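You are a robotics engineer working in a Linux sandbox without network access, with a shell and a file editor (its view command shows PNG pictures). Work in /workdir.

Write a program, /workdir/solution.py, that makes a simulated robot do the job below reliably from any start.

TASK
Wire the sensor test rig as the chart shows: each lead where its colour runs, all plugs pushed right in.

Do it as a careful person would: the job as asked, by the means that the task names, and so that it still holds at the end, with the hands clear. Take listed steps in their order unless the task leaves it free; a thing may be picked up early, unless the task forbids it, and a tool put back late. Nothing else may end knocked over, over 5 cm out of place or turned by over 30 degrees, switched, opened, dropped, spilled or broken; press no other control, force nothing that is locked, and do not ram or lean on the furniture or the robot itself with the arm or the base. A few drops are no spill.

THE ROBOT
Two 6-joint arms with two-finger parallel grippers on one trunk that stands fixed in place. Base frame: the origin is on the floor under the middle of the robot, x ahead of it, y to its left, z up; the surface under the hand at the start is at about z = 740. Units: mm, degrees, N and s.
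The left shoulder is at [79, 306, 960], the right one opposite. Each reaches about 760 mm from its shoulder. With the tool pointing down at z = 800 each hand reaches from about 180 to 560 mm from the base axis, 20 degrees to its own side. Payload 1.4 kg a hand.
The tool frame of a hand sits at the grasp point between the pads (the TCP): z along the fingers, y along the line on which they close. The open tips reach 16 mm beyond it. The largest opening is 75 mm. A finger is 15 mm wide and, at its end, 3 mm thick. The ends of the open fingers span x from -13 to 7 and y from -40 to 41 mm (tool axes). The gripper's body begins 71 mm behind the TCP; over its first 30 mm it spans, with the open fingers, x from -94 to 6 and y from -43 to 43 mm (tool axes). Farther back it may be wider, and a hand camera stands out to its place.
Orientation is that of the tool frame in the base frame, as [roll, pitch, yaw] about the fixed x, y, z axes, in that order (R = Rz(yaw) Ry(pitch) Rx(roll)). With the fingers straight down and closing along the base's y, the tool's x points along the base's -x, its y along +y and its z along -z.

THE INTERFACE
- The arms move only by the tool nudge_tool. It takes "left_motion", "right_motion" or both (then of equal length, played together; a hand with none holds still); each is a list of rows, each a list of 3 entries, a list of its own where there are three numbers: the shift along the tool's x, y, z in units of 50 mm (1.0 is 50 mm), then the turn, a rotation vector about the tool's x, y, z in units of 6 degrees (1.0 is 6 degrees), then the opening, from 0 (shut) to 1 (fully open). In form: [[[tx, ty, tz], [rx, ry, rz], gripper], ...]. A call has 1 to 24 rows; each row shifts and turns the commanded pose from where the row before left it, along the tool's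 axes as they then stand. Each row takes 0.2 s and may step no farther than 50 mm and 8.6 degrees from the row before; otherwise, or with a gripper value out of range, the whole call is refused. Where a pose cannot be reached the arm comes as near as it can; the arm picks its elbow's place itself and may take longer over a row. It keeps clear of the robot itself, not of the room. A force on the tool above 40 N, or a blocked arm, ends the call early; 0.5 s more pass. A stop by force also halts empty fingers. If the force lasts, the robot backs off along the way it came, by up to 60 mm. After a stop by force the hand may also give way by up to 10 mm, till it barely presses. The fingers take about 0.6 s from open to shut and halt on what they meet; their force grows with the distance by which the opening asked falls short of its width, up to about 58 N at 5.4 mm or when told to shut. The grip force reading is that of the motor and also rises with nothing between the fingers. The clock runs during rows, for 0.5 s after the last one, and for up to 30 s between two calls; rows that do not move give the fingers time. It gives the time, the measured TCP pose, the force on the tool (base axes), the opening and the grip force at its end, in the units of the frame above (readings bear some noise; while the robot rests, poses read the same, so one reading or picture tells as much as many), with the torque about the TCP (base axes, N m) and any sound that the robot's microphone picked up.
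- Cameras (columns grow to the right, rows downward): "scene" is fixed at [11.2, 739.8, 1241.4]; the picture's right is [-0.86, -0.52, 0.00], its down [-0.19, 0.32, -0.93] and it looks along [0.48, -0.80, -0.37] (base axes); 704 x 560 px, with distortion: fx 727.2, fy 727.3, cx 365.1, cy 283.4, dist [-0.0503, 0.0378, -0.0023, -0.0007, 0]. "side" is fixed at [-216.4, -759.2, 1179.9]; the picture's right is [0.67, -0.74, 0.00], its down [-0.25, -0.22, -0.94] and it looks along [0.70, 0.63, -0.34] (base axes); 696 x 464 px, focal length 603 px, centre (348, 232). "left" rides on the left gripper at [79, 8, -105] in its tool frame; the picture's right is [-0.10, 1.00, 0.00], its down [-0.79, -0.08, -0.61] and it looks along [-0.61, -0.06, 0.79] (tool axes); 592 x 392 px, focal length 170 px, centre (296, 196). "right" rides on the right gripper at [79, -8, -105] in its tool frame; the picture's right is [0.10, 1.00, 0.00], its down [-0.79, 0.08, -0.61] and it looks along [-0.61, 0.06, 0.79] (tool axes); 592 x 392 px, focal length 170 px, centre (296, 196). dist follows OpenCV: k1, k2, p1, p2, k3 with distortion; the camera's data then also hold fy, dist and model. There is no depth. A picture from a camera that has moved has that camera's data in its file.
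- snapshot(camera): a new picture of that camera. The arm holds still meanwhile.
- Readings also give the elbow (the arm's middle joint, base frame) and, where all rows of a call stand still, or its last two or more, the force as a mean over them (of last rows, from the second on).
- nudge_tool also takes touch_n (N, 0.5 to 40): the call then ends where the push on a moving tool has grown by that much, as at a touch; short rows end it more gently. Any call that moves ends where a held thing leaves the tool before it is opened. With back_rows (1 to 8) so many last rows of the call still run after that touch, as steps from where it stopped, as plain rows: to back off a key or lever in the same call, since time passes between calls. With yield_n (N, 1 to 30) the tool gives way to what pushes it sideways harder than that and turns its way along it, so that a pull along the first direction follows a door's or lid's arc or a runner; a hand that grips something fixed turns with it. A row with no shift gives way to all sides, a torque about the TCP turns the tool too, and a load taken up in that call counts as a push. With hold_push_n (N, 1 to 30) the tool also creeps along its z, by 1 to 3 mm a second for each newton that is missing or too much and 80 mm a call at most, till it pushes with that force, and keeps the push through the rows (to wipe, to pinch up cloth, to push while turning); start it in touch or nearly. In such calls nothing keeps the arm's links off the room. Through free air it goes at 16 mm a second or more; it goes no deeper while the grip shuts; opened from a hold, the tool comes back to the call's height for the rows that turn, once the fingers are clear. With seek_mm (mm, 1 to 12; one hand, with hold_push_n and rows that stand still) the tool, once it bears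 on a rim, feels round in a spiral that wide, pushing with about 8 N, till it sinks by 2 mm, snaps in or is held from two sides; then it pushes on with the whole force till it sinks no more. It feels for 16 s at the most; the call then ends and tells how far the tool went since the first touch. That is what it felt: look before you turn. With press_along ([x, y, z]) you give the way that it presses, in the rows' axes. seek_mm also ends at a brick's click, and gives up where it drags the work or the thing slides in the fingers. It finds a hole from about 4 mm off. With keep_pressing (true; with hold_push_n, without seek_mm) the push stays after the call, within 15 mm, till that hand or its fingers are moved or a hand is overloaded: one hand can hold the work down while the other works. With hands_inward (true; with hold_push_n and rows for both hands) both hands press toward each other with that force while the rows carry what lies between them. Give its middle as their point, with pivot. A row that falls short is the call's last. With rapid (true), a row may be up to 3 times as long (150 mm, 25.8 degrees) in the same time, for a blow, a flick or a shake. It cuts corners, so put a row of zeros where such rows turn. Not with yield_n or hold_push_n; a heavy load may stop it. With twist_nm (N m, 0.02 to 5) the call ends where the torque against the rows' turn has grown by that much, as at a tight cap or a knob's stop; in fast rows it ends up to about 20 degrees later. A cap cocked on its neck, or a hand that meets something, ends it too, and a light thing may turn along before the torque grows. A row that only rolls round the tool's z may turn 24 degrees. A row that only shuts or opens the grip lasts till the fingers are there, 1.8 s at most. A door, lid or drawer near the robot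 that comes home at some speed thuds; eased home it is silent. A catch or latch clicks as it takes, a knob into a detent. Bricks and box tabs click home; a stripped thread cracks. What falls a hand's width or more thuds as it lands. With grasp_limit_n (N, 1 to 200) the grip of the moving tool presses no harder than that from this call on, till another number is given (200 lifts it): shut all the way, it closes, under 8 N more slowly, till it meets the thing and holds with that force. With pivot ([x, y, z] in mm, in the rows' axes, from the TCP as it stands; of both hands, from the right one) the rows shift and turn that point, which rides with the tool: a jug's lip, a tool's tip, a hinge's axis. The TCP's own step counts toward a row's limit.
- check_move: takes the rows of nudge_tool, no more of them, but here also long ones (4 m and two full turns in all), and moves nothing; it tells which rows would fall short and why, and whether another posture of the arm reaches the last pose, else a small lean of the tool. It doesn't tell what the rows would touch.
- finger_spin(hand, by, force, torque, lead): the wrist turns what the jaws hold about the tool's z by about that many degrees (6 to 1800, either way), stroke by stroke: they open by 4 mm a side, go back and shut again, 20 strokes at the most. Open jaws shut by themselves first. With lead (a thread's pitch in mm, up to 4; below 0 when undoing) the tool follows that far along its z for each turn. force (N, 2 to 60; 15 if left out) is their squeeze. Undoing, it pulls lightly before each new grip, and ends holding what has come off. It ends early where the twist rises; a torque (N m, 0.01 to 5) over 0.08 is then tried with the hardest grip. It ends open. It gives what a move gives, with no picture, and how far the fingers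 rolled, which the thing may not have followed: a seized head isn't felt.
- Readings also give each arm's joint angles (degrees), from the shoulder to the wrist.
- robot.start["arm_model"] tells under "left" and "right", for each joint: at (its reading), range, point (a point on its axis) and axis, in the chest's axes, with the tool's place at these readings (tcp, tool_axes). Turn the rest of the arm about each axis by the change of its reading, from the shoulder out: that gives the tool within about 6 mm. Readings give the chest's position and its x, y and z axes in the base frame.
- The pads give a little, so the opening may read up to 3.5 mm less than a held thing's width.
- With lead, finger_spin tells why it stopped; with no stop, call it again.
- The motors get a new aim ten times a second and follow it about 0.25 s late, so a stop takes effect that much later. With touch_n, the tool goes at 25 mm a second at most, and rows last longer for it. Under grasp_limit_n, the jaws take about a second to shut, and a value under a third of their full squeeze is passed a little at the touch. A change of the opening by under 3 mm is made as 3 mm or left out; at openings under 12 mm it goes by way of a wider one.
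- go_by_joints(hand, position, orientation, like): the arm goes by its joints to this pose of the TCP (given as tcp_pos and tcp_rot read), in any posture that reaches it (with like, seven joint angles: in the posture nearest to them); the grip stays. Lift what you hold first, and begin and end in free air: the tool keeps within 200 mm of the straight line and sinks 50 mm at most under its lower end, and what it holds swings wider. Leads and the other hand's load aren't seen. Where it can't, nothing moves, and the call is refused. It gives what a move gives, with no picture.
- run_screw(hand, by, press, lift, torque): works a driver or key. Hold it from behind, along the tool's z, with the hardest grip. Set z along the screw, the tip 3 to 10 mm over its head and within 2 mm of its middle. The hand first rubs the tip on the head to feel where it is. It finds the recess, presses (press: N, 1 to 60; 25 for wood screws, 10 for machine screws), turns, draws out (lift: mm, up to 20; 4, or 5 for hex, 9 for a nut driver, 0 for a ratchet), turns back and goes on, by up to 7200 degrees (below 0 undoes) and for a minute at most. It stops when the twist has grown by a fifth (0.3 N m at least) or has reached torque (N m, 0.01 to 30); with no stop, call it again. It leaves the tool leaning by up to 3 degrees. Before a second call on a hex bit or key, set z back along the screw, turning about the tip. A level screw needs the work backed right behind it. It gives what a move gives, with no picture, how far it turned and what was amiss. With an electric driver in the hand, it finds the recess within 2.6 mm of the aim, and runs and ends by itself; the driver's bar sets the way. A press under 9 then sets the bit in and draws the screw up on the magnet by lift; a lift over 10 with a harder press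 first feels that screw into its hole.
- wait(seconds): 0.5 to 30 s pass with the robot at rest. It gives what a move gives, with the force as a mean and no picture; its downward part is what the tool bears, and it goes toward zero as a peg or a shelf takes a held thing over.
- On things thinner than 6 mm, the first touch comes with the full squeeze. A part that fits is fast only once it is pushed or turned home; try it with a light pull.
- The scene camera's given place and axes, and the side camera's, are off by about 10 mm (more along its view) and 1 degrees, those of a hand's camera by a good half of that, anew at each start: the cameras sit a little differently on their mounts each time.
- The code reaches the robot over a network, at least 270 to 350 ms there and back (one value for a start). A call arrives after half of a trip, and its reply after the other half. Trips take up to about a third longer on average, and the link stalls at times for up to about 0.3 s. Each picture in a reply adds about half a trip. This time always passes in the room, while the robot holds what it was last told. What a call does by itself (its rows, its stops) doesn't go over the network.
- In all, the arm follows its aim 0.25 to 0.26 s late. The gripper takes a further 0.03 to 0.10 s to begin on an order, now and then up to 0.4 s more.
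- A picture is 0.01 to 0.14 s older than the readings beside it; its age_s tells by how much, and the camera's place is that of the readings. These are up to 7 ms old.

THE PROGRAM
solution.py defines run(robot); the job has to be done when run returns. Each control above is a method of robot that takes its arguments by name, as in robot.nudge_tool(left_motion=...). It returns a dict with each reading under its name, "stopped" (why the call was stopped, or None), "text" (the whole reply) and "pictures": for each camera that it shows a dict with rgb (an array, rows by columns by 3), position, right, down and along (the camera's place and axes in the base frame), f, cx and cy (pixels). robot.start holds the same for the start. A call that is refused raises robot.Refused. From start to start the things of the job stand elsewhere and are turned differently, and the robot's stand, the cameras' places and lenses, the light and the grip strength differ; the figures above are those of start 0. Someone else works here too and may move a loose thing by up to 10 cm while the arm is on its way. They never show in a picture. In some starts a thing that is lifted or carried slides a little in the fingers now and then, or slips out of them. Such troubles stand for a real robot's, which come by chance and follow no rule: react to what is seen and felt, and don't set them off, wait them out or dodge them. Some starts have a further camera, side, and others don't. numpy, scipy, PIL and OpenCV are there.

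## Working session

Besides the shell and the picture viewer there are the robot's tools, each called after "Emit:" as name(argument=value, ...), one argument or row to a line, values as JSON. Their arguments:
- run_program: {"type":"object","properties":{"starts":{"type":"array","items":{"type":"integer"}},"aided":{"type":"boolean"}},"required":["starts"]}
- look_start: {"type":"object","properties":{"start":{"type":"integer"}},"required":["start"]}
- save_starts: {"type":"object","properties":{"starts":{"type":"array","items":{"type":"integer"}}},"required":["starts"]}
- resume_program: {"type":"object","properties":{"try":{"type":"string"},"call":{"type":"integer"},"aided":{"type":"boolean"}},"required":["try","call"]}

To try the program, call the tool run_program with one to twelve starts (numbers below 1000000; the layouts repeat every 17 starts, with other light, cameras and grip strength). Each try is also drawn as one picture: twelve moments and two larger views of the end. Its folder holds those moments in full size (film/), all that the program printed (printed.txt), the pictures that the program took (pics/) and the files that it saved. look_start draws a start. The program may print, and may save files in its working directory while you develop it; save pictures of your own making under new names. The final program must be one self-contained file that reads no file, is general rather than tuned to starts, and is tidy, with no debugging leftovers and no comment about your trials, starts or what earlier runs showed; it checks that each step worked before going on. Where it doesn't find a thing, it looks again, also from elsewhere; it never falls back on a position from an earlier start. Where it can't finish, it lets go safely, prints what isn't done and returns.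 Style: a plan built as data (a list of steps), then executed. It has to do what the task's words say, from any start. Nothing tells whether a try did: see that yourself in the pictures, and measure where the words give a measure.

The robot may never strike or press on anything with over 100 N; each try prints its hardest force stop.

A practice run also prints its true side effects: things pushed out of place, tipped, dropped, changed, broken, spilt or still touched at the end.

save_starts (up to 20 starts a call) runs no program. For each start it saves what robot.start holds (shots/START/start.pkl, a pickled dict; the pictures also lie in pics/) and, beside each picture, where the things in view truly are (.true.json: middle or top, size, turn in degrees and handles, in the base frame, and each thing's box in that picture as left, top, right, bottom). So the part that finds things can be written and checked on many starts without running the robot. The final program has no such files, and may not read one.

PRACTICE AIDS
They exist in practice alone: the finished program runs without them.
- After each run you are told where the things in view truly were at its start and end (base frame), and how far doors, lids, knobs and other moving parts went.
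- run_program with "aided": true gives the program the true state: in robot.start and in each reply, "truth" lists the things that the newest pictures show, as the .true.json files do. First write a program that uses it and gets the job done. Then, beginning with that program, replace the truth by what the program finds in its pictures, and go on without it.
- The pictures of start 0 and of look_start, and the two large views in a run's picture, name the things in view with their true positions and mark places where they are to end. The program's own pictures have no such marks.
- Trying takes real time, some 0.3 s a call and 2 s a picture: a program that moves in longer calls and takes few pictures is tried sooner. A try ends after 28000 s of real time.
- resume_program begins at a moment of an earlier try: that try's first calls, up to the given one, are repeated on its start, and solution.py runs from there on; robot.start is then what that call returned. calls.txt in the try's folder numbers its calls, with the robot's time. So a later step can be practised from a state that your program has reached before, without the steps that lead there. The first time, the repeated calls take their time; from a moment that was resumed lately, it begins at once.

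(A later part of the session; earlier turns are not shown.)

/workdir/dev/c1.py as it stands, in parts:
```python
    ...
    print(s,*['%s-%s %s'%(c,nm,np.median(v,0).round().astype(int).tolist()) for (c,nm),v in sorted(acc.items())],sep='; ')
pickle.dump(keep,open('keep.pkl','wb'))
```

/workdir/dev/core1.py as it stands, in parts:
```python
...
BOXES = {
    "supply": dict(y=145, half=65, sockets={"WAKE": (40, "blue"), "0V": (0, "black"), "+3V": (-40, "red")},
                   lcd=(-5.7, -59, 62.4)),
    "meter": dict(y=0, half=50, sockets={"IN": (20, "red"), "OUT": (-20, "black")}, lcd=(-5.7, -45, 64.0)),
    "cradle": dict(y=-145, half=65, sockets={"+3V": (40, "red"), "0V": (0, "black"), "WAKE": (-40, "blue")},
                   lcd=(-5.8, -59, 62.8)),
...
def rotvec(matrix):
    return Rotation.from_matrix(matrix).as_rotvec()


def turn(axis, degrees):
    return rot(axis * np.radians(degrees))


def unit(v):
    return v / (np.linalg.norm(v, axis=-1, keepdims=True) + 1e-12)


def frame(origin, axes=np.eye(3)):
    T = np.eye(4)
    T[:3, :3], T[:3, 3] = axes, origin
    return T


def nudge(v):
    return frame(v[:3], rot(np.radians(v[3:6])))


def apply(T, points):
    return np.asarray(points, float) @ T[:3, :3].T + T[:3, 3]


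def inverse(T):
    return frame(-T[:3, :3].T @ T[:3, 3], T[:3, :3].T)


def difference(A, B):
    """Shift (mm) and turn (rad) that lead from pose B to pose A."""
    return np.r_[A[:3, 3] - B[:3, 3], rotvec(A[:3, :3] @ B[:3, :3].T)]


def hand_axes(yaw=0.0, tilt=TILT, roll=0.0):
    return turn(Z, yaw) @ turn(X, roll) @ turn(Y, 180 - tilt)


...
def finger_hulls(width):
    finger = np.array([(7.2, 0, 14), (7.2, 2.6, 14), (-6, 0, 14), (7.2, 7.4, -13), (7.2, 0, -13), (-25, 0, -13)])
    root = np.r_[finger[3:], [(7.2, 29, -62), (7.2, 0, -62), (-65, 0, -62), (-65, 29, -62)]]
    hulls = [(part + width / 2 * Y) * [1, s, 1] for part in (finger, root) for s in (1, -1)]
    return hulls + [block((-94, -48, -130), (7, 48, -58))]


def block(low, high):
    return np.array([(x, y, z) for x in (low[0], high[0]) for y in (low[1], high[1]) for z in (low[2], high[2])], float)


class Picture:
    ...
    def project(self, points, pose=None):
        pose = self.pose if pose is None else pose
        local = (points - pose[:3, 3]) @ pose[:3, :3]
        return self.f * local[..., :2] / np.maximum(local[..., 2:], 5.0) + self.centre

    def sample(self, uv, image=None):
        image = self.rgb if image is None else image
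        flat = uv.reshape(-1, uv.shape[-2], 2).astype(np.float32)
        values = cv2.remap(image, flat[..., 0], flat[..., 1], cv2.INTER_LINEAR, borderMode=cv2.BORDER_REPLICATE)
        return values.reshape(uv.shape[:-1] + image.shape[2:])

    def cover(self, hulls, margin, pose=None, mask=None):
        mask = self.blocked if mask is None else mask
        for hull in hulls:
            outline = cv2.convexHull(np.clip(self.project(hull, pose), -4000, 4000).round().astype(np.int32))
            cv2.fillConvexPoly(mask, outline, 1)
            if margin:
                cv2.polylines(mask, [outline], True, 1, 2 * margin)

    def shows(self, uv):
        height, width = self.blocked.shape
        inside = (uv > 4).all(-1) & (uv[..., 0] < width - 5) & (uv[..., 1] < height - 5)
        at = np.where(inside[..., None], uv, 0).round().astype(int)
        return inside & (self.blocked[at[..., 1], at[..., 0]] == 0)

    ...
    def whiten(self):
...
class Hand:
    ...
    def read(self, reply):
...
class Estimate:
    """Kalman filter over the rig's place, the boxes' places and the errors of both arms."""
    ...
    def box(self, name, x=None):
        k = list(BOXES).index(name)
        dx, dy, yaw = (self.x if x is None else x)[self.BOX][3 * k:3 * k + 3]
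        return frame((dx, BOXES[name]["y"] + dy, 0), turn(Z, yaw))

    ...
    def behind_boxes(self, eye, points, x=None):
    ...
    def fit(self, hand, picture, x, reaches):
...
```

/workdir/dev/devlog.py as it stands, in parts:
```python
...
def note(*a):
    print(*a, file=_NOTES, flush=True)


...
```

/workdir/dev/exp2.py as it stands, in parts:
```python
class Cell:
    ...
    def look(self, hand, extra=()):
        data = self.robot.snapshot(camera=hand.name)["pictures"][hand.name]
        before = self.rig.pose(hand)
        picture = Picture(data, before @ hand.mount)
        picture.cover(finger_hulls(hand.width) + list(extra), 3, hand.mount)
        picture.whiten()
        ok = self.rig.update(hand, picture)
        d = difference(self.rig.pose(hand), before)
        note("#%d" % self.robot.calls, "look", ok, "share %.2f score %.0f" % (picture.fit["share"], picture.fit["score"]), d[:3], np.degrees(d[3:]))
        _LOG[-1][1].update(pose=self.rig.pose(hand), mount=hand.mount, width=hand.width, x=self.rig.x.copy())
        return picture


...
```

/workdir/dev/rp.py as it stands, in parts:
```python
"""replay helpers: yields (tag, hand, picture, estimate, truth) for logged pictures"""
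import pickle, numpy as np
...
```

```bash
cd /workdir/dev; cat > plugs.py <<'EOF'


def prism(start, end, radius):
    angles = np.arange(8) * np.pi / 4
    return np.array([(x, radius * np.cos(a), radius * np.sin(a)) for x in (start, end) for a in angles])


PLUG = [block((-14, -6.5, -6.5), (14, 6.5, 6.5)), prism(-24, -14, 4.0), prism(-30, -24, 2.2)]


def likeness(picture, colour):
    """How much each pixel looks like a lead of that colour, from 0 to 1."""
    r, g, b = np.moveaxis(picture.rgb + 3, 2, 0)
    if colour == "red":
        value = np.minimum(r - g, r - 2 * g + b) / r / 0.76
    elif colour == "blue":
        value = (b - r) / b / 0.72
    elif colour == "yellow":
        value = np.minimum(((g - b) / g - 0.15) / 0.65, (g / r - 0.55) / 0.15)
    else:
        bright = picture.rgb.max(2)
        ground = cv2.blur(cv2.dilate(cv2.blur(picture.rgb.min(2), (5, 5)), np.ones((31, 31))), (15, 15)).clip(90, 175)
        value = (0.9 * ground - bright) / (0.9 * ground - 50)
    return np.clip(value, 0, 1)


class Outline:
    """Lays the outline of a plug over the part of a picture round a given place."""
    ZOOM = 4

    def __init__(self, picture, like, place):
        self.picture = picture
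        half = int(np.clip(42 * picture.f / max((place - picture.pose[:3, 3]) @ picture.pose[:3, 2], 60), 12, 70))
        self.corner = picture.project(place) - half
        steps = np.arange(2 * half * self.ZOOM) / self.ZOOM
        uv = self.corner + np.stack(np.meshgrid(steps, steps), -1)
        self.clear = picture.shows(uv)
        self.like = picture.sample(uv, like)
        self.votes = ((2 * self.like - 1) * self.clear).astype(np.float32)
        self.ends = np.cumsum([len(part) for part in PLUG])[:-1]

    def mask(self, pose):
        mask = np.zeros(self.votes.shape, np.uint8)
        corners = (self.picture.project(apply(pose, np.concatenate(PLUG))) - self.corner) * self.ZOOM * 16
        for part in np.split(corners.round().astype(np.int32), self.ends):
            cv2.fillConvexPoly(mask, cv2.convexHull(part), 1, shift=4)
        return mask

    def score(self, pose):
        mask = self.mask(pose)
        return cv2.mean(self.votes, mask)[0] * cv2.countNonZero(mask) / self.ZOOM ** 2

    def climb(self, pose, moves, steps, cost=0.0):
        """Pattern search over moves, given in the plug's own axes as rows of mm and degrees."""
        moves = np.array(moves, float)
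        value = lambda v: self.score(pose @ nudge(v @ moves)) - cost * v @ v
        v = np.zeros(len(moves))
        best = value(v)
        for step in steps:
            for _ in range(8):
                before = best
                for change in np.r_[np.eye(len(v)), -np.eye(len(v))] * step:
                    tried = value(v + change)
                    if tried > best:
                        best, v = tried, v + change
                if best == before:
                    break
        return best, pose @ nudge(v @ moves)

    def quality(self, pose):
        """Likeness inside the outline less that round it; 0 where too little of it shows."""
        mask = self.mask(pose)
        grow = lambda px: cv2.dilate(mask, cv2.getStructuringElement(cv2.MORPH_ELLIPSE, (2 * px * self.ZOOM + 1,) * 2))
        inside, rim = (mask > 0) & self.clear, (grow(3) > grow(1)) & self.clear
        if inside.sum() < 0.4 * mask.sum() or not rim.any():
            return 0.0
        return self.like[inside].mean() - self.like[rim].mean()


ON_BOARD = [(1, 0, 0, 0, 0, 0), (0, 1, 0, 0, 0, 0), (0, 0, 0, 0, 0, 4)]
IN_HAND = [(0.9, 0, -0.42, 0, 0, 0), (0.42, 0, 0.9, 0, 0, 0), (0, 0, 0, 0, 3, 0), (0, 0.5, 0, 0, 0, 0)]


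def lying_plugs(picture, colour, free):
    """Plugs of a colour that lie on the table, as (quality, pose); free tells where one can lie."""
    like = likeness(picture, colour)
    grid = np.moveaxis(np.mgrid[-330:130:2.0, -480:480:2.0, 6.5:7], 0, -1)[:, :, 0]
    uv = picture.project(grid)
    depth = (grid - picture.pose[:3, 3]) @ picture.pose[:3, 2]
    seen = picture.shows(uv) & (depth > 50) & (depth < 380)
    thick = cv2.GaussianBlur(picture.sample(uv, like) * seen, (0, 0), 2.5)
    peaks = (thick == cv2.dilate(thick, np.ones((11, 11)))) & (thick > 0.55)
    places = grid[peaks][np.argsort(-thick[peaks])]
    found = []
    for place in places[free(places)][:10]:
        outline = Outline(picture, like, place)
        rough = [outline.climb(frame(place, turn(Z, yaw)), ON_BOARD[:2], (3,)) for yaw in range(0, 360, 30)]
        rough.sort(key=lambda fit: -fit[0])
        fine = [outline.climb(pose, ON_BOARD, (2, 1, 0.5, 0.25)) for _, pose in rough[:3]]
        pose = max(fine, key=lambda fit: fit[0])[1]
        found.append((outline.quality(pose), pose))
    found.sort(key=lambda fit: -fit[0])
    return [(quality, pose) for k, (quality, pose) in enumerate(found)
            if all(np.linalg.norm(pose[:3, 3] - other[:3, 3]) > 14 for _, other in found[:k])]
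EOF
cat core1.py plugs.py > core2.py
cat > c2.py <<'EOF'
from core2 import *
import pickle,time,core2,sys
sys.modules['core1']=core2
np.set_printoptions(suppress=True,linewidth=200,precision=1)
PL=dict(red=(375,335),black=(295,255),yellow=(-255,-295),blue=(-335,-375))
E=Estimate();rows=[];false=[];t0=time.time();n=0
for s,k,p,x in pickle.load(open('keep.pkl','rb')):
    E.x=x
    if abs(p.pose[1,3])<230 and k%3: continue
    for c,ys in PL.items():
        n+=1
        F=lying_plugs(p,c,lambda pts:~E.behind_boxes(p.pose[:3,3],pts))
        for q,T in F:
            y=min(ys,key=lambda y:abs(y-T[1,3]));d=T[:3,3]-(15,y,6.5);yaw=np.degrees(np.arctan2(T[1,0],T[0,0]))
            v=T[:3,3]-p.pose[:3,3]
            if np.linalg.norm(d)<12: rows.append((list(PL).index(c),q,d[0],d[1],yaw,np.linalg.norm(v),np.degrees(np.arcsin(-v[2]/np.linalg.norm(v))),s,k))
            elif q>0.35: false.append((s,k,c,round(q,2),T[:3,3].round().tolist()[:2]))
rows=np.array(rows);print((time.time()-t0)/n)
for i,c in enumerate(PL):
  for lo,hi in ((0,200),(200,400)):
    r=rows[(rows[:,0]==i)&(rows[:,5]>lo)&(rows[:,5]<=hi)];ok=np.abs(r[:,4])<25
    print(c,hi,len(r),'flip',(~ok).sum(),'q',np.percentile(r[:,1]*100,[0,10,50]),'mean',r[ok,2:5].mean(0),'sd',r[ok,2:5].std(0))
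print(rows[np.abs(rows[:,4])>=25]*[1,100,1,1,1,1,1,1,1]);print(len(false),sorted(false,key=lambda f:-f[3])[:25])
EOF
python3 c2.py
```

```text
0.0842154580004075
red 200 10 flip 0 q [64.1 64.2 68.6] mean [ 0.7 -0.2  0.8] sd [0.4 0.2 0.7]
red 400 50 flip 1 q [44.1 59.8 62.8] mean [0.9 0.2 3.6] sd [1.2 0.7 3. ]
black 200 11 flip 0 q [46.9 54.1 66. ] mean [-2.6  0.1  0.5] sd [1.5 0.8 1.1]
black 400 57 flip 4 q [ 0.  55.6 65.7] mean [-2.7 -1.3 -0.1] sd [1.8 1.1 2.7]
yellow 200 8 flip 0 q [64.9 66.9 70.5] mean [0.9 0.2 1.9] sd [1.1 0.7 1.4]
yellow 400 53 flip 5 q [55.4 57.8 63.4] mean [ 1.2 -0.2 -1.5] sd [1.6 1.2 5.6]
blue 200 11 flip 0 q [68.4 69.9 72.5] mean [-0.1  0.1 -0.6] sd [0.5 0.4 1.1]
blue 400 50 flip 1 q [50.6 65.3 70.1] mean [-0.1  0.2 -1.4] sd [1.  0.7 2.4]
[[   0.    42.2    0.     9.   -76.   458.4   19.8    2.    42. ]
 [   1.    69.1   -4.6   -2.3  -52.   381.2   16.2    2.    48. ]
 [   2.    47.7   -3.6   -3.6  -40.   428.1   14.4    2.    48. ]
 [   1.    50.3  -10.    -0.9  -32.   400.1   13.2    2.    54. ]
 [   2.    55.4   -2.8   -0.3  172.   284.7   24.6    2.    81. ]
 [   2.    55.4    1.    -1.2  169.   275.    20.1    2.    87. ]
 [   1.    44.3   -9.8    5.6 -110.   438.    15.1    2.   105. ]
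 [   3.    50.6   -2.    -6.    70.   398.1   16.6    2.   105. ]
 [   2.    55.5   -3.1   -1.2  150.   387.8   14.5    2.   111. ]
 [   1.    67.5   -5.2   -1.  -175.   283.9   23.8    4.    24. ]
 [   0.    51.4   -6.    10.   106.   422.4   14.8    4.    48. ]
 [   1.    68.2   -4.6   -2.9  -52.   385.    16.3    4.    48. ]
 [   2.    51.7   -2.8   -2.2  146.   427.9   14.6    4.    48. ]
 [   3.    49.4   -2.3   -5.7   68.   409.7   17.3    4.    93. ]
 [   2.    62.3   -4.1   -1.   150.   409.1   16.7    4.   105. ]
 [   3.    55.8   -2.5   -6.5   60.   445.    15.3    4.   105. ]
 [   0.    44.1   -3.1    6.7  -71.   354.    15.8    4.   111. ]
 [   2.    42.1   -4.8   -6.3  128.   458.7   22.7   16.    42. ]
 [   3.    47.1    0.5  -12.    70.   496.5   20.8   16.    42. ]
 [   1.    71.    -4.    -1.4  -26.   382.5   16.9   16.    48. ]
 [   2.    50.9   -4.7   -2.   140.   423.2   15.2   16.    48. ]
 [   1.    49.5   -8.     3.5 -100.   404.7   14.2   16.    54. ]
 [   2.    60.3    1.5   -1.   172.   298.4   19.7   16.    87. ]
 [   0.    62.4   -3.    10.5  -58.   543.5   12.9   16.    93. ]
 [   2.    73.2   -1.4   -3.    32.   389.5   17.6   16.   105. ]
 [   3.    52.3   -2.4   -5.4   70.   418.3   16.3   16.   105. ]
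 [   3.    65.8   -3.    -8.5   60.   521.1   13.9   16.   117. ]]
138 [(4, 24, 'blue', np.float32(0.85), [13.0, -359.0]), (2, 24, 'blue', np.float32(0.83), [7.0, -364.0]), (4, 30, 'blue', np.float32(0.81), [9.0, -358.0]), (2, 16, 'black', np.float32(0.73), [-4.0, 112.0]), (4, 36, 'blue', np.float32(0.72), [9.0, -355.0]), (16, 36, 'blue', np.float32(0.72), [8.0, -350.0]), (16, 87, 'red', np.float32(0.72), [12.0, 348.0]), (2, 36, 'blue', np.float32(0.71), [6.0, -358.0]), (16, 48, 'black', np.float32(0.7), [1.0, 177.0]), (2, 48, 'blue', np.float32(0.69), [10.0, -355.0]), (4, 48, 'blue', np.float32(0.68), [8.0, -352.0]), (4, 81, 'red', np.float32(0.68), [8.0, 351.0]), (2, 54, 'blue', np.float32(0.67), [8.0, -354.0]), (4, 87, 'red', np.float32(0.66), [10.0, 348.0]), (16, 16, 'black', np.float32(0.66), [-8.0, 113.0]), (16, 48, 'blue', np.float32(0.64), [8.0, -352.0]), (2, 9, 'black', np.float32(0.63), [-5.0, 100.0]), (4, 48, 'black', np.float32(0.63), [1.0, 171.0]), (2, 93, 'red', np.float32(0.61), [10.0, 353.0]), (4, 9, 'black', np.float32(0.61), [-8.0, 104.0]), (16, 54, 'blue', np.float32(0.61), [8.0, -350.0]), (2, 54, 'red', np.float32(0.6), [11.0, 347.0]), (4, 16, 'black', np.float32(0.6), [-11.0, 115.0]), (16, 54, 'red', np.float32(0.6), [11.0, 349.0]), (16, 111, 'blue', np.float32(0.6), [9.0, -348.0])]
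```

```bash
cd /workdir/dev; cat > c3.py <<'EOF'
from core2 import *
import pickle,time,core2,sys
sys.modules['core1']=core2
K=[(s,k,p,x) for s,k,p,x in pickle.load(open('keep.pkl','rb')) if np.linalg.norm(p.pose[:3,3]-(15,295,6))<200]
ims=[]
for s,k,p,x in K[:8]:
    like=likeness(p,'black');T=frame((15,295,6.5));o=Outline(p,like,T[:3,3]);F=o.climb(T,ON_BOARD,(2,1,.5,.25))[1]
    n=o.votes.shape[0];uv=o.corner+np.stack(np.meshgrid(np.arange(n)/4,np.arange(n)/4),-1)
    im=np.clip(p.sample(uv),0,255).astype(np.uint8)[...,::-1].copy();lk=cv2.cvtColor((o.like*255).astype(np.uint8),8)
    for P,c in ((T,(0,255,0)),(F,(0,0,255))):
        cs=cv2.findContours(o.mask(P),0,1)[0]
        for i in (im,lk): cv2.drawContours(i,cs,-1,c,1)
    ims.append(cv2.resize(np.vstack([im,lk]),(300,600)))
cv2.imwrite('../pics/z.png',np.hstack(ims[:5]))
EOF
python3 c3.py
```

```text
(no output)
```

View /workdir/pics/z.png

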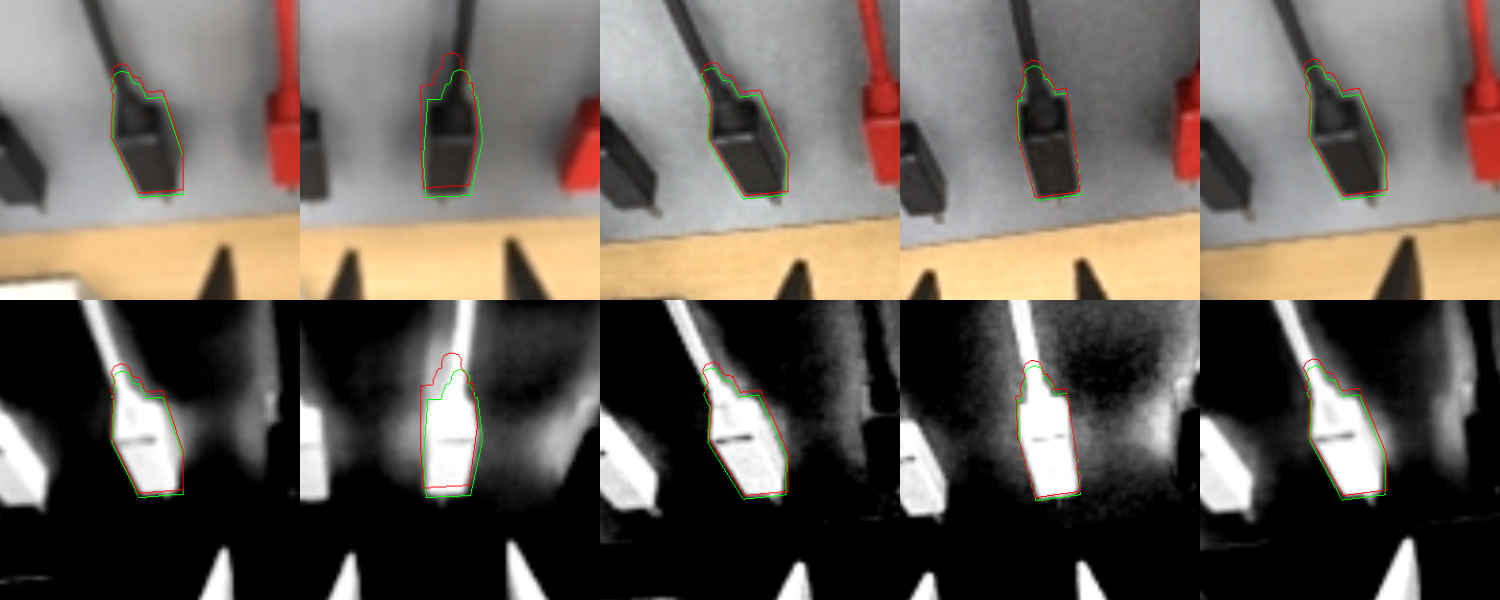

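```bash
cd /workdir/dev; python3 - <<'EOF'
s=open('plugs.py').read()
s=s.replace('''        self.votes = ((2 * self.like - 1) * self.clear).astype(np.float32)
''','''        sharp = self.like - cv2.GaussianBlur(self.like, (0, 0), 1.3 * self.ZOOM)
        self.votes = ((0.5 * (self.like - 0.55) + 4 * sharp) * self.clear).astype(np.float32)
''')
s=s.replace('''(0.9 * ground - bright) / (0.9 * ground - 50)''','''(ground - bright) / (ground - 40)''')
s=s.replace('''PLUG = [block((-14, -6.5, -6.5), (14, 6.5, 6.5))''','''PLUG = [block((-13.6, -6.4, -6.3), (13.6, 6.4, 6.3))''')
s=s.replace('''    seen = picture.shows(uv) & (depth > 50) & (depth < 380)
''','''    ray = grid - picture.pose[:3, 3]
    seen = picture.shows(uv) & (depth > 50) & (unit(ray)[..., 2] < -0.36) & (np.linalg.norm(ray, axis=-1) < 360)
''')
open('plugs.py','w').write(s)
s=open('c2.py').read()
s=s.replace("    if abs(p.pose","    p.cover([apply(E.box(b),block((-50,-v['half'],0),(50,v['half'],85))) for b,v in BOXES.items()],1)\n    if abs(p.pose")
open('c2.py','w').write(s)
EOF
cat core1.py plugs.py > core2.py; python3 c2.py
```

```text
0.050439096899593576
red 200 10 flip 0 q [64.6 65.1 69. ] mean [ 0.9 -0.3  0.2] sd [0.3 0.3 0.4]
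red 400 34 flip 0 q [59.5 60.2 63.6] mean [ 0.5 -0.1  1.1] sd [0.7 0.4 1. ]
black 200 11 flip 0 q [47.2 49.8 56.7] mean [-0.4 -0.2  0. ] sd [0.3 0.4 0.7]
black 400 45 flip 0 q [49.6 53.7 58.9] mean [-1.6 -0.9 -0.3] sd [1.  0.9 1.6]
yellow 200 8 flip 0 q [66.6 68.4 72.1] mean [0.9 0.1 1.5] sd [0.8 0.7 1. ]
yellow 400 40 flip 0 q [56.3 59.  65.3] mean [0.8 0.1 0.2] sd [1.  0.7 2.4]
blue 200 11 flip 0 q [69.1 71.3 73.5] mean [0.3 0.3 0. ] sd [0.4 0.2 0.6]
blue 400 37 flip 0 q [65.5 66.7 71. ] mean [ 0.1  0.2 -0.1] sd [0.6 0.6 1.2]
[]
22 [(4, 58, 'black', np.float32(0.48), [72.0, -210.0]), (4, 105, 'black', np.float32(0.48), [-145.0, 295.0]), (4, 53, 'black', np.float32(0.47), [72.0, -210.0]), (16, 66, 'black', np.float32(0.46), [70.0, -211.0]), (4, 60, 'black', np.float32(0.45), [65.0, -212.0]), (2, 14, 'black', np.float32(0.44), [70.0, 208.0]), (16, 14, 'black', np.float32(0.44), [71.0, 209.0]), (16, 71, 'black', np.float32(0.44), [72.0, -209.0]), (2, 7, 'black', np.float32(0.43), [70.0, 208.0]), (4, 14, 'black', np.float32(0.43), [72.0, 209.0]), (4, 7, 'black', np.float32(0.42), [71.0, 208.0]), (4, 30, 'black', np.float32(0.41), [-179.0, 304.0]), (4, 56, 'black', np.float32(0.41), [63.0, -206.0]), (4, 63, 'black', np.float32(0.41), [-2.0, -306.0]), (16, 7, 'black', np.float32(0.4), [65.0, 210.0]), (2, 64, 'black', np.float32(0.39), [2.0, -346.0]), (4, 105, 'black', np.float32(0.39), [-33.0, 237.0]), (16, 64, 'black', np.float32(0.39), [69.0, -209.0]), (16, 64, 'black', np.float32(0.39), [0.0, -345.0]), (2, 30, 'black', np.float32(0.38), [-186.0, 301.0]), (16, 71, 'black', np.float32(0.37), [-3.0, -307.0]), (2, 64, 'black', np.float32(0.36), [63.0, -208.0])]
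```

```bash
cd /workdir/dev; python3 - <<'EOF'
import json
print([t for t in json.load(open('../shots/2/pics/000_scene.true.json'))['things'] if 'board' in t['name'] or 'chart' in t['name']])
s=open('plugs.py').read()
a=s.index('        grow = lambda'); b=s.index('ON_BOARD =')
s=s[:a]+'''        depth = (cv2.distanceTransform(mask, cv2.DIST_L2, 3) - cv2.distanceTransform(1 - mask, cv2.DIST_L2, 3)) / self.ZOOM
        core, rim = (depth > 1) & self.clear, (depth < -1) & (depth > -3) & self.clear
        if core.sum() <= 0.4 * (depth > 1).sum() or not rim.any():
            return 0.0
        return np.percentile(self.like[core], 15) - np.median(self.like[rim])


'''+s[b:]
open('plugs.py','w').write(s)
s=open('c2.py').read()
s=s.replace("for b,v in BOXES.items()],1)","for b,v in BOXES.items()]+[block((51,-222,0),(66,222,45))],1)").replace("q>0.35","q>0.2")
open('c2.py','w').write(s)
EOF
cat core1.py plugs.py > core2.py; python3 c2.py; cat > c4.py <<'EOF'
from core2 import *
import pickle,time,core2,sys
sys.modules['core1']=core2
K=[(s,k,p,x) for s,k,p,x in pickle.load(open('keep.pkl','rb')) if s==2 and k in (7,14,58,64)]
ims=[]
for s,k,p,x in K:
    im=cv2.resize(np.clip(p.rgb,0,255).astype(np.uint8)[...,::-1].copy(),None,fx=2,fy=2,interpolation=cv2.INTER_CUBIC)
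    for hull in (block((51,-222,0),(66,222,45)),block((90,-190,-11),(91,190,200))):
        uv=((p.project(hull)+.5)*2).astype(np.int32);cv2.polylines(im,[cv2.convexHull(uv)],True,(0,255,0),1)
    ims.append(im[180:620,150:950])
cv2.imwrite('../pics/z.png',np.vstack([np.hstack(ims[:2]),np.hstack(ims[2:])]))
EOF
python3 c4.py
```

```text
[{'name': 'grey parts board', 'centre': [365.0, -10.0, 768.0], 'size': [800.0, 330.0, 56.0], 'yaw': -90.0, 'tilt': 0, 'foot_top_z': [740.0, 796.0], 'box': [115, 183, 565, 576]}]
0.04812910136054544
red 200 10 flip 0 q [61.4 62.1 71.2] mean [ 0.9 -0.3  0.2] sd [0.3 0.3 0.4]
red 400 34 flip 0 q [58.4 61.7 66.4] mean [ 0.5 -0.1  1.1] sd [0.7 0.4 1. ]
black 200 11 flip 0 q [48.9 51.1 54.7] mean [-0.4 -0.2  0. ] sd [0.3 0.4 0.7]
black 400 45 flip 0 q [ 0.  52.4 60. ] mean [-1.6 -0.9 -0.3] sd [1.1 0.9 1.6]
yellow 200 8 flip 0 q [56.3 61.1 68.1] mean [0.9 0.1 1.5] sd [0.8 0.7 1. ]
yellow 400 40 flip 0 q [49.7 55.7 64.5] mean [0.7 0.2 0.3] sd [0.9 0.7 2.4]
blue 200 11 flip 0 q [66.5 68.6 79.6] mean [0.3 0.3 0. ] sd [0.4 0.2 0.6]
blue 400 37 flip 0 q [63.5 66.4 76.9] mean [ 0.1  0.2 -0.1] sd [0.6 0.6 1.2]
[]
2 [(16, 111, 'black', np.float32(0.23), [-115.0, 11.0]), (2, 87, 'black', np.float32(0.2), [-123.0, -161.0])]Traceback (most recent call last):
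  File "/workdir/dev/c4.py", line 11, in <module>
    cv2.imwrite('../pics/z.png',np.vstack([np.hstack(ims[:2]),np.hstack(ims[2:])]))
                                ~~~~~~~~~^^^^^^^^^^^^^^^^^^^^^^^^^^^^^^^^^^^^^^^^^
    return _nx.concatenate(arrs, 0, dtype=dtype, casting=casting)
           ~~~~~~~~~~~~~~~^^^^^^^^^^^^^^^^^^^^^^^^^^^^^^^^^^^^^^^
ValueError: all the input array dimensions except for the concatenation axis must match exactly, but along dimension 1, the array at index 0 has size 1600 and the array at index 1 has size 800
```

View /workdir/pics/z.png

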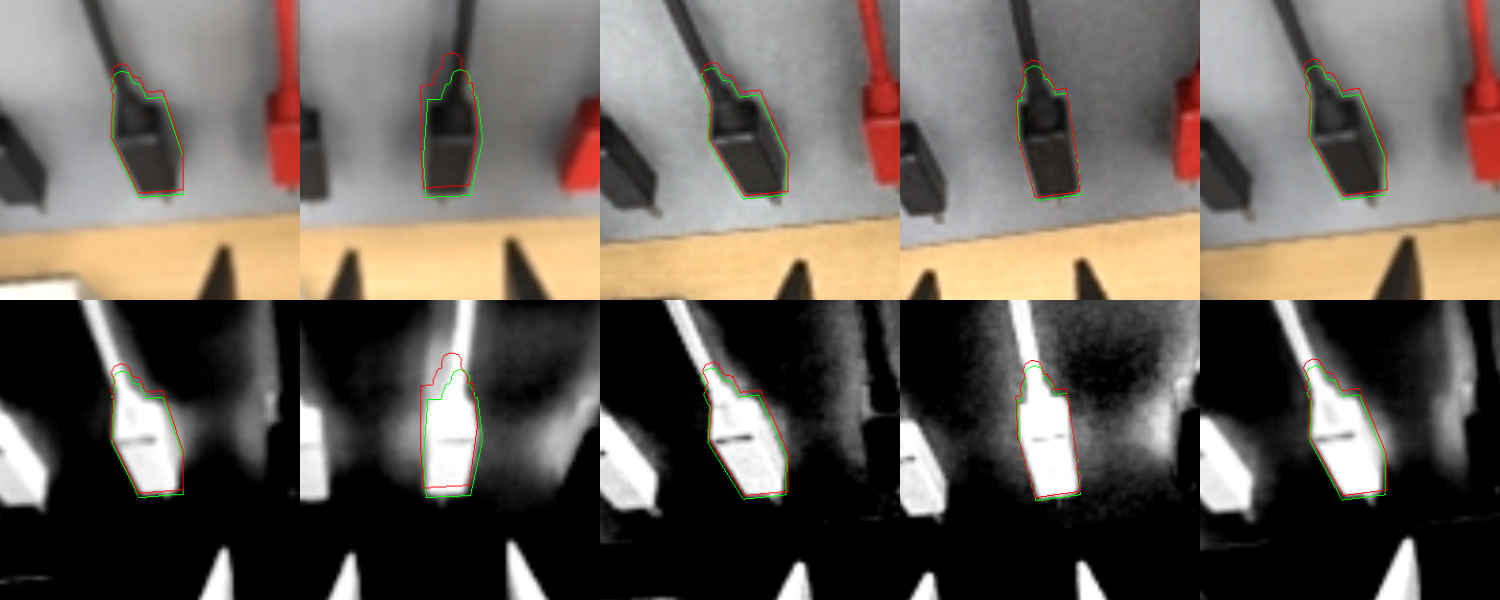

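```bash
cd /workdir/dev; sed -i 's/k in (7,14,58,64)/k in (7,14,56,58,64)/; s/np.hstack(ims\[2:\])/np.hstack(ims[-2:])/' c4.py; python3 c4.py; cat > c5.py <<'EOF'
from core2 import *
import pickle
np.set_printoptions(suppress=True,linewidth=200,precision=1)
ims=[]
for run,sel in (('004',None),('005',None)):
    L=pickle.load(open(f'../runs/{run}_start2/log.pkl','rb'))
    meter=frame((460,-10,751))
    for k,(nm,kw,r) in enumerate(L):
        if nm!='snapshot' or 'width' not in kw or kw['width']>13: continue
        p=Picture(r['pictures']['left'],kw['pose']@kw['mount']);p.cover(finger_hulls(kw['width']),3,kw['mount']);p.whiten();p.blocked[:]=0;p.cover(finger_hulls(kw['width']),0,kw['mount'])
        held=inverse(frame((-9,0,10.5),hand_axes()));T=kw['pose']@held
        if T[0,3]>-86 and T[1,3]<200: continue
        t=min([t for t in r['truth'] if 'plug' in t['name']],key=lambda t:np.linalg.norm(np.array(t['centre'])-meter[:3,3]-T[:3,3]))
        c=t['name'].split()[0];o=Outline(p,likeness(p,c),T[:3,3]);s,F=o.climb(T,IN_HAND,(2,1,.5,.25),0.3)
        tr=np.array(t['centre'])-meter[:3,3]
        d=difference(inverse(T)@F,np.eye(4))
        print(run,k,c,T[:3,3],'truth-nom',tr-apply(T,2.3*X),'fit-nom',d[:3],np.degrees(d[4]).round(1),'tip',apply(inverse(T)@F,29*X)-29*X,'q %.2f'%o.quality(F))
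        n=o.votes.shape[0];uv=o.corner+np.stack(np.meshgrid(np.arange(n)/4,np.arange(n)/4),-1)
        im=np.clip(p.sample(uv),0,255).astype(np.uint8)[...,::-1].copy();im[~o.clear]=im[~o.clear]//2+np.uint8([60,0,0])
        for P,c in ((T,(0,255,0)),(F,(0,255,255))):
            cv2.drawContours(im,cv2.findContours(o.mask(P),0,1)[0],-1,c,1)
        im=cv2.resize(im[n//2-110:n//2+90,n//2-90:n//2+90],(225,250));cv2.putText(im,str(k),(4,18),0,.6,(0,255,0),2);ims.append(im)
cv2.imwrite('../pics/z2.png',np.vstack([np.hstack(ims[i:i+6]) for i in (0,6,12)]))
EOF
python3 c5.py
```

```text
004 29 black [ 16.5 255.5   6.7] truth-nom [-0.8  1.5  0.3] fit-nom [-1.4  0.1 -2.4] -9.8 tip [-1.8  0.1  2.5] q 0.31
004 31 black [  6.4 254.5  35.9] truth-nom [-0.7  1.5  1.1] fit-nom [ 1.4  0.  -1.2] 1.5 tip [ 1.4  0.  -1.9] q 0.86
004 33 black [-113.3  142.5   73.3] truth-nom [-0.  -0.5 -0.3] fit-nom [-1.3  1.  -0.5] -4.5 tip [-1.4  1.   1.8] q 0.61
004 35 black [-90.6 147.1  32.7] truth-nom [-0.7 -0.1 -0.8] fit-nom [-0.2  0.6  2.5] -15.8 tip [-1.3  0.6 10.4] q 0.56
004 66 red [ 13.3 334.1   6.4] truth-nom [ 1.4 -0.1  0.6] fit-nom [ 0.6  0.2 -0.5] 3.0 tip [ 0.5  0.2 -2.1] q 0.19
004 68 red [  5.1 333.4  43.1] truth-nom [0.6 0.6 1. ] fit-nom [ 0.7 -0.  -0.3] 5.2 tip [ 0.6 -0.  -3. ] q 0.23
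004 72 red [-91.5  19.7  29.9] truth-nom [2.2 0.3 0.1] fit-nom [0.9 0.4 1.2] -4.5 tip [0.8 0.4 3.5] q 0.47
004 104 red [  6.4 369.9   6.1] truth-nom [7.3 0.1 0.9] fit-nom [1.2 0.1 1.9] 0.0 tip [1.2 0.1 1.9] q 0.40
004 106 red [ -3.9 375.2  48.1] truth-nom [8.6 0.8 0.8] fit-nom [1.7 0.2 3. ] 6.8 tip [ 1.5  0.3 -0.4] q 0.38
004 108 red [-87.4 137.5  74.6] truth-nom [10.1 -0.5  1.2] fit-nom [1.9 1.  2.4] -3.0 tip [1.9 1.  3.9] q 0.48
004 110 red [-88.5 103.4  31.2] truth-nom [10.2 -0.4 -0.2] fit-nom [2.1 1.5 5.1] -15.0 tip [ 1.1  1.5 12.6] q 0.64
004 116 red [-88.3 104.7  29.4] truth-nom [11.  -0.6 -0.3] fit-nom [1.4 1.2 7. ] -15.0 tip [ 0.4  1.3 14.5] q 0.55
005 27 black [ 17.5 253.9   7.3] truth-nom [-1.8  1.1 -0.3] fit-nom [-1.8  0.4 -3.3] -12.0 tip [-2.4  0.4  2.8] q 0.27
005 29 black [  9.7 254.2  36.2] truth-nom [-1.  -0.2 -0.1] fit-nom [ 0.8  0.1 -1.2] 3.7 tip [ 0.7  0.1 -3.1] q 0.83
005 31 black [-110.6  143.2   74.3] truth-nom [-0.7 -0.2 -0.3] fit-nom [-0.8  1.  -1.8] -6.0 tip [-1.   1.   1.2] q 0.58
005 33 black [-92.7 145.5  33.3] truth-nom [-0.6 -0.5 -0.3] fit-nom [0.  0.6 3.6] -21.0 tip [-1.9  0.6 13.9] q 0.60
005 87 red [ 15.6 334.4   6.4] truth-nom [ 0.1  0.6 -0.4] fit-nom [ 0.7  0.2 -0.9] 1.5 tip [ 0.7  0.3 -1.6] q 0.25
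005 89 red [ 13.  335.4  40.3] truth-nom [-0.3  0.6  0.7] fit-nom [ 0.5  0.2 -0.8] 6.0 tip [ 0.3  0.3 -3.8] q 0.17
005 91 red [-110.4  107.8   71.5] truth-nom [ 0.1 -0.8 -0.5] fit-nom [ 0.   0.1 -1.1] -0.8 tip [ 0.   0.1 -0.7] q 0.26
005 93 red [-91.  105.6  31.2] truth-nom [ 0.7 -0.6 -0.2] fit-nom [0.5 1.  0.6] -3.8 tip [0.5 1.  2.5] q 0.34
```

View /workdir/pics/z.png

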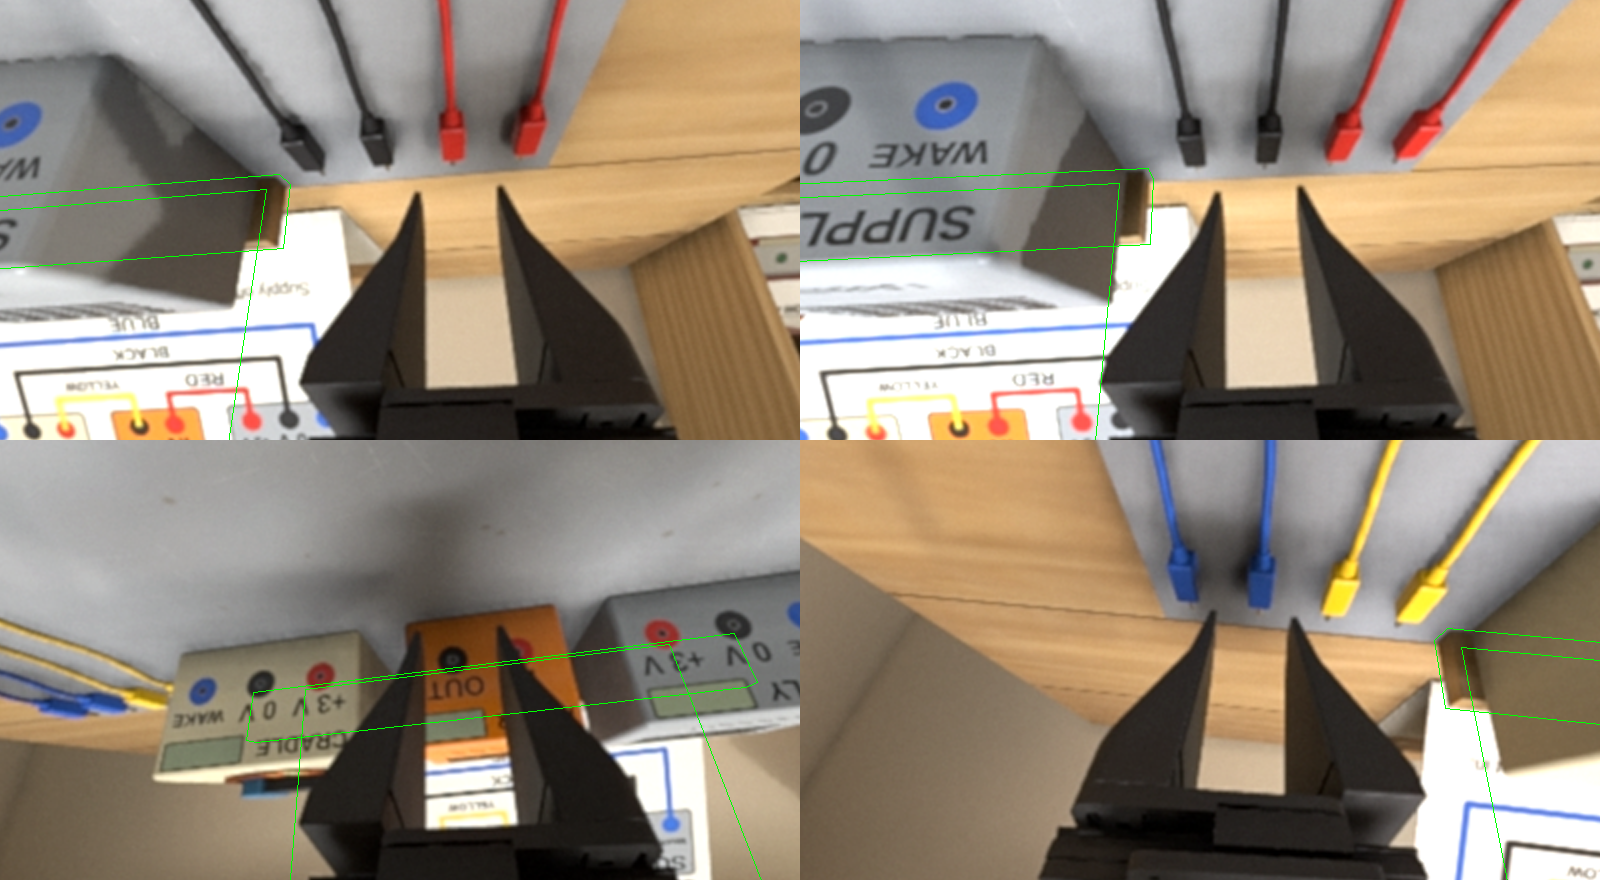

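View /workdir/pics/z2.png

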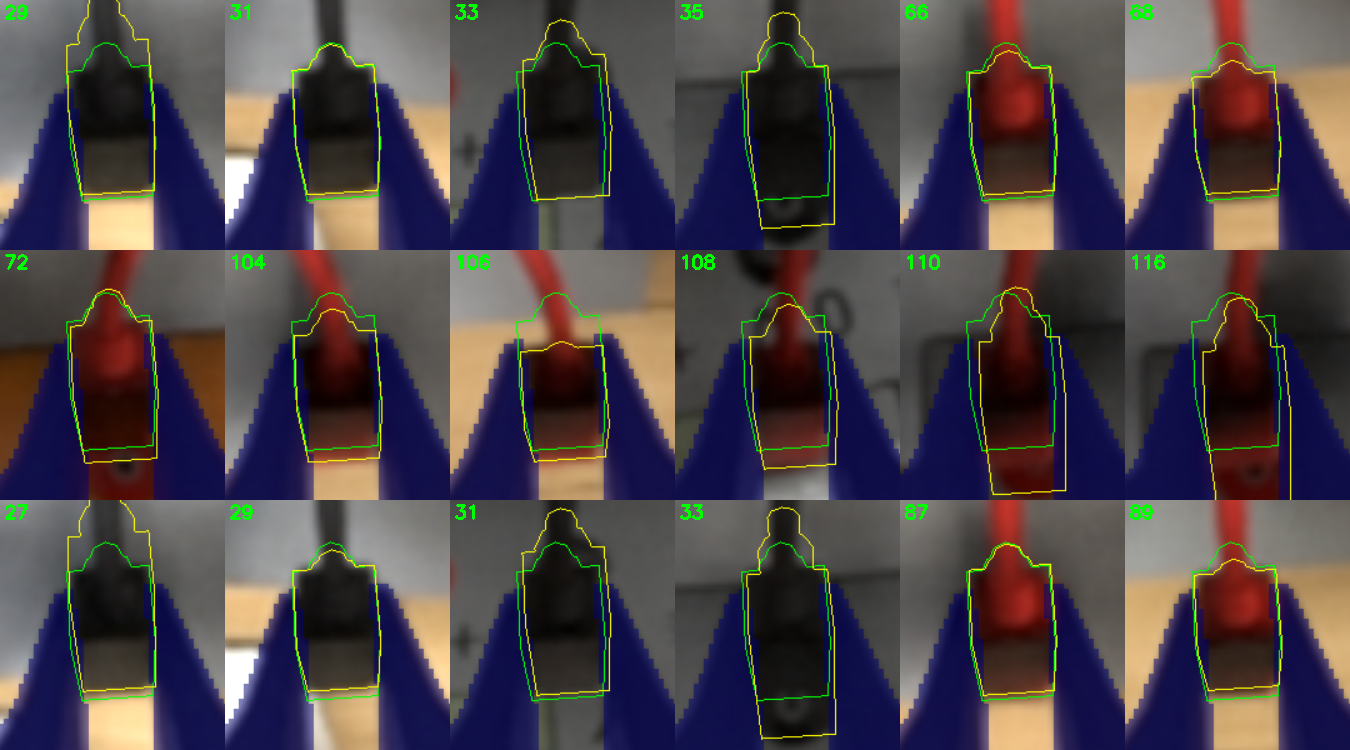

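```bash
cd /workdir/dev; cat > exp3.py <<'EOF'

def run(robot):
    hand = Hand("left", robot.start)
    first = True
    for tilt in (31, 10):
        for y in (-100, 100, 400, 520):
            out = []
            for z in (768, 793, 836, 870, 900, 950):
                aims = [frame((380, y, 950), hand_axes(0, tilt))] + [frame((x, y, z), hand_axes(0, tilt)) for x in range(380, 179, -10)]
                rows, last = [], hand.aim
                for aim in aims:
                    m = inverse(last) @ aim
                    rows.append([(m[:3, 3] / 50).tolist(), (np.degrees(rotvec(m[:3, :3])) / 6).tolist(), 0.3]); last = aim
                r = robot.check_move(left_motion=rows)
                note(tilt, y, z, r["text"][:230].replace("\n", " "))
                if first: note(r); first = False
EOF
cat core1.py exp3.py devlog.py > ../solution.py
```

```text
(no output)
```

Emit:
run_program(
  starts=[5],
)

```text
start 5: the program ran to its end; ended at 16 s after 48 calls; force stops 0; side effects: none; picture: runs/006_start5/film.png
truly, at the start (base frame, mm): red test lead middle [275.0, 331.0, 754.0]; red test plug middle [420.0, 353.0, 757.0], turned 91.0 degrees; red test plug middle [421.0, 313.0, 757.0], turned 91.0 degrees; black test lead middle [277.0, 251.0, 754.0]; black test plug middle [421.0, 273.0, 757.0], turned 91.0 degrees; black test plug middle [422.0, 233.0, 757.0], turned 91.0 degrees; yellow test lead middle [286.0, -299.0, 754.0]; yellow test plug middle [431.0, -277.0, 757.0], turned 91.0 degrees; yellow test plug middle [432.0, -317.0, 757.0], turned 91.0 degrees; blue test lead middle [288.0, -379.0, 754.0]; blue test plug middle [432.0, -357.0, 757.0], turned 91.0 degrees; blue test plug middle [433.0, -397.0,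 757.0], turned 91.0 degrees; sensor cradle middle [412.0, -167.0, 800.0], turned -89.0 degrees; bench supply middle [407.0, 123.0, 793.0], turned -89.0 degrees; current meter middle [409.0, -22.0, 793.0], turned -89.0 degrees; grey parts board middle [314.0, -24.0, 768.0], turned -89.0 degrees
truly, at the end (base frame, mm): red test lead middle [275.0, 331.0, 754.0]; red test plug middle [420.0, 353.0, 757.0], turned 91.0 degrees; red test plug middle [421.0, 313.0, 757.0], turned 91.0 degrees; black test lead middle [277.0, 251.0, 754.0]; black test plug middle [421.0, 273.0, 757.0], turned 91.0 degrees; black test plug middle [422.0, 233.0, 757.0], turned 91.0 degrees; yellow test lead middle [286.0, -299.0, 754.0]; yellow test plug middle [431.0, -277.0, 757.0], turned 91.0 degrees; yellow test plug middle [432.0, -317.0, 757.0], turned 91.0 degrees; blue test lead middle [288.0, -379.0, 754.0]; blue test plug middle [432.0, -357.0, 757.0], turned 91.0 degrees; blue test plug middle [433.0, -397.0, 757.0], turned 91.0 degrees; sensor cradle middle [412.0, -167.0, 800.0], turned -89.0 degrees; bench supply middle [407.0, 123.0, 793.0], turned -89.0 degrees; current meter middle [409.0, -22.0, 793.0], turned -89.0 degrees; grey parts board middle [314.0, -24.0, 768.0], turned -89.0 degrees
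```

```bash
cd /workdir; head -c 900 runs/006_start5/notes.txt; echo; tail -n +3 runs/006_start5/notes.txt | cut -c1-150
```

```text
31 -100 768 left hand would fall short: row 1, 2, 3, 4, 5, 6, 7, 8, 9, 10, 11, 12, 13, 14, 15, 16, 17, 18, 19, 20, 21, 22 (row 1: the arm would meet the other arm; short by 109.0 mm and 13.0 degrees; no clear posture reaches the last pose fro
{'stopped': None, 'text': 'left hand would fall short: row 1, 2, 3, 4, 5, 6, 7, 8, 9, 10, 11, 12, 13, 14, 15, 16, 17, 18, 19, 20, 21, 22 (row 1: the arm would meet the other arm; short by 109.0 mm and 13.0 degrees; no clear posture reaches the last pose from here; it does with the tool turned by [0.0, 30.0, 0.0] degrees about the base axes)', 'left hand would fall short': 'row 1, 2, 3, 4, 5, 6, 7, 8, 9, 10, 11, 12, 13, 14, 15, 16, 17, 18, 19, 20, 21, 22 (row 1: the arm would meet the other arm; short by 109.0 mm and 13.0 degrees; no clear posture reaches the last pose from here; it does with the tool turned by [0.0, 30.0, 0.0] degrees about the base
31 -100 793 left hand would fall short: row 1, 2, 3, 4, 5, 6, 7, 8, 9, 10, 11, 12, 13, 14, 15, 16, 17, 18, 19, 20, 21, 22 (row 1: the arm would meet t
31 -100 836 left hand would fall short: row 1, 2, 3, 4, 5, 6, 7, 8, 9, 10, 11, 12, 13, 14, 15, 16, 17, 18, 19, 20, 21, 22 (row 1: the arm would meet t
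31 -100 870 left hand would fall short: row 1, 2, 3, 4, 5, 6, 7, 8, 9, 10, 11, 12, 13, 14, 15, 16, 17, 18, 19, 20, 21, 22 (row 1: the arm would meet t
31 -100 900 left hand would fall short: row 1, 2, 3, 4, 5, 6, 7, 8, 9, 10, 11, 12, 13, 14, 15, 16, 17, 18, 19, 20, 21, 22 (row 1: the arm would meet t
31 -100 950 left hand would fall short: row 1, 2, 3, 4, 5, 6, 7, 8, 9, 10, 11, 12, 13, 14, 15, 16, 17, 18, 19, 20, 21, 22 (row 1: the arm would meet t
31 100 768 left hand would fall short: row 9, 10, 11, 12, 13, 14, 15, 16, 17, 18, 19, 20, 21, 22 (row 9: the arm would meet the robot's body; short by
31 100 793 left hand would fall short: row 9, 10, 11, 12, 13, 14, 15, 16, 17, 18, 19, 20, 21, 22 (row 9: the arm would meet the robot's body; short by
31 100 836 left hand would fall short: row 22 (row 22: the arm would meet the robot's body; short by 5.0 mm and 0.0 degrees; no clear posture reaches 
31 100 870 every row is in reach
31 100 900 every row is in reach
31 100 950 every row is in reach
31 400 768 left hand would fall short: row 9, 10, 11, 12, 13, 14, 15, 16, 17, 18, 19, 20, 21, 22 (row 9: the arm would meet the robot's body; short by
31 400 793 left hand would fall short: row 9, 10, 11, 12, 13, 14, 15, 16, 17, 18, 19, 20, 21, 22 (row 9: the arm would meet the robot's body; short by
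31 400 836 left hand would fall short: row 21, 22 (row 21: the arm would meet the robot's body; short by 9.0 mm and 0.0 degrees; no clear posture reac
31 400 870 every row is in reach
31 400 900 every row is in reach
31 400 950 every row is in reach
31 520 768 every row is in reach
31 520 793 every row is in reach
31 520 836 every row is in reach
31 520 870 every row is in reach
31 520 900 every row is in reach
31 520 950 every row is in reach
10 -100 768 left hand would fall short: row 1, 2, 3, 4, 5, 6, 7, 8, 9, 10, 11, 12, 13, 14, 15, 16, 17, 18, 19, 20, 21, 22 (row 1: the arm would meet t
10 -100 793 left hand would fall short: row 1, 2, 3, 4, 5, 6, 7, 8, 9, 10, 11, 12, 13, 14, 15, 16, 17, 18, 19, 20, 21, 22 (row 1: the arm would meet t
10 -100 836 left hand would fall short: row 1, 2, 3, 4, 5, 6, 7, 8, 9, 10, 11, 12, 13, 14, 15, 16, 17, 18, 19, 20, 21, 22 (row 1: the arm would meet t
10 -100 870 left hand would fall short: row 1, 2, 3, 4, 5, 6, 7, 8, 9, 10, 11, 12, 13, 14, 15, 16, 17, 18, 19, 20, 21, 22 (row 1: the arm would meet t
10 -100 900 left hand would fall short: row 1, 2, 3, 4, 5, 6, 7, 8, 9, 10, 11, 12, 13, 14, 15, 16, 17, 18, 19, 20, 21, 22 (row 1: the arm would meet t
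10 -100 950 left hand would fall short: row 1, 2, 3, 4, 5, 6, 7, 8, 9, 10, 11, 12, 13, 14, 15, 16, 17, 18, 19, 20, 21, 22 (row 1: the arm would meet t
10 100 768 left hand would fall short: row 14, 15, 16, 17, 18, 19, 20, 21, 22 (row 14: the arm would meet the robot's body; short by 11.0 mm and 0.0 d
10 100 793 every row is in reach
10 100 836 every row is in reach
10 100 870 every row is in reach
10 100 900 every row is in reach
10 100 950 every row is in reach
10 400 768 left hand would fall short: row 14, 15, 16, 17, 18, 19, 20, 21, 22 (row 14: the arm would meet the robot's body; short by 10.0 mm and 0.0 d
10 400 793 every row is in reach
10 400 836 every row is in reach
10 400 870 every row is in reach
10 400 900 every row is in reach
10 400 950 every row is in reach
10 520 768 every row is in reach
10 520 793 every row is in reach
10 520 836 every row is in reach
10 520 870 every row is in reach
10 520 900 every row is in reach
10 520 950 every row is in reach
```

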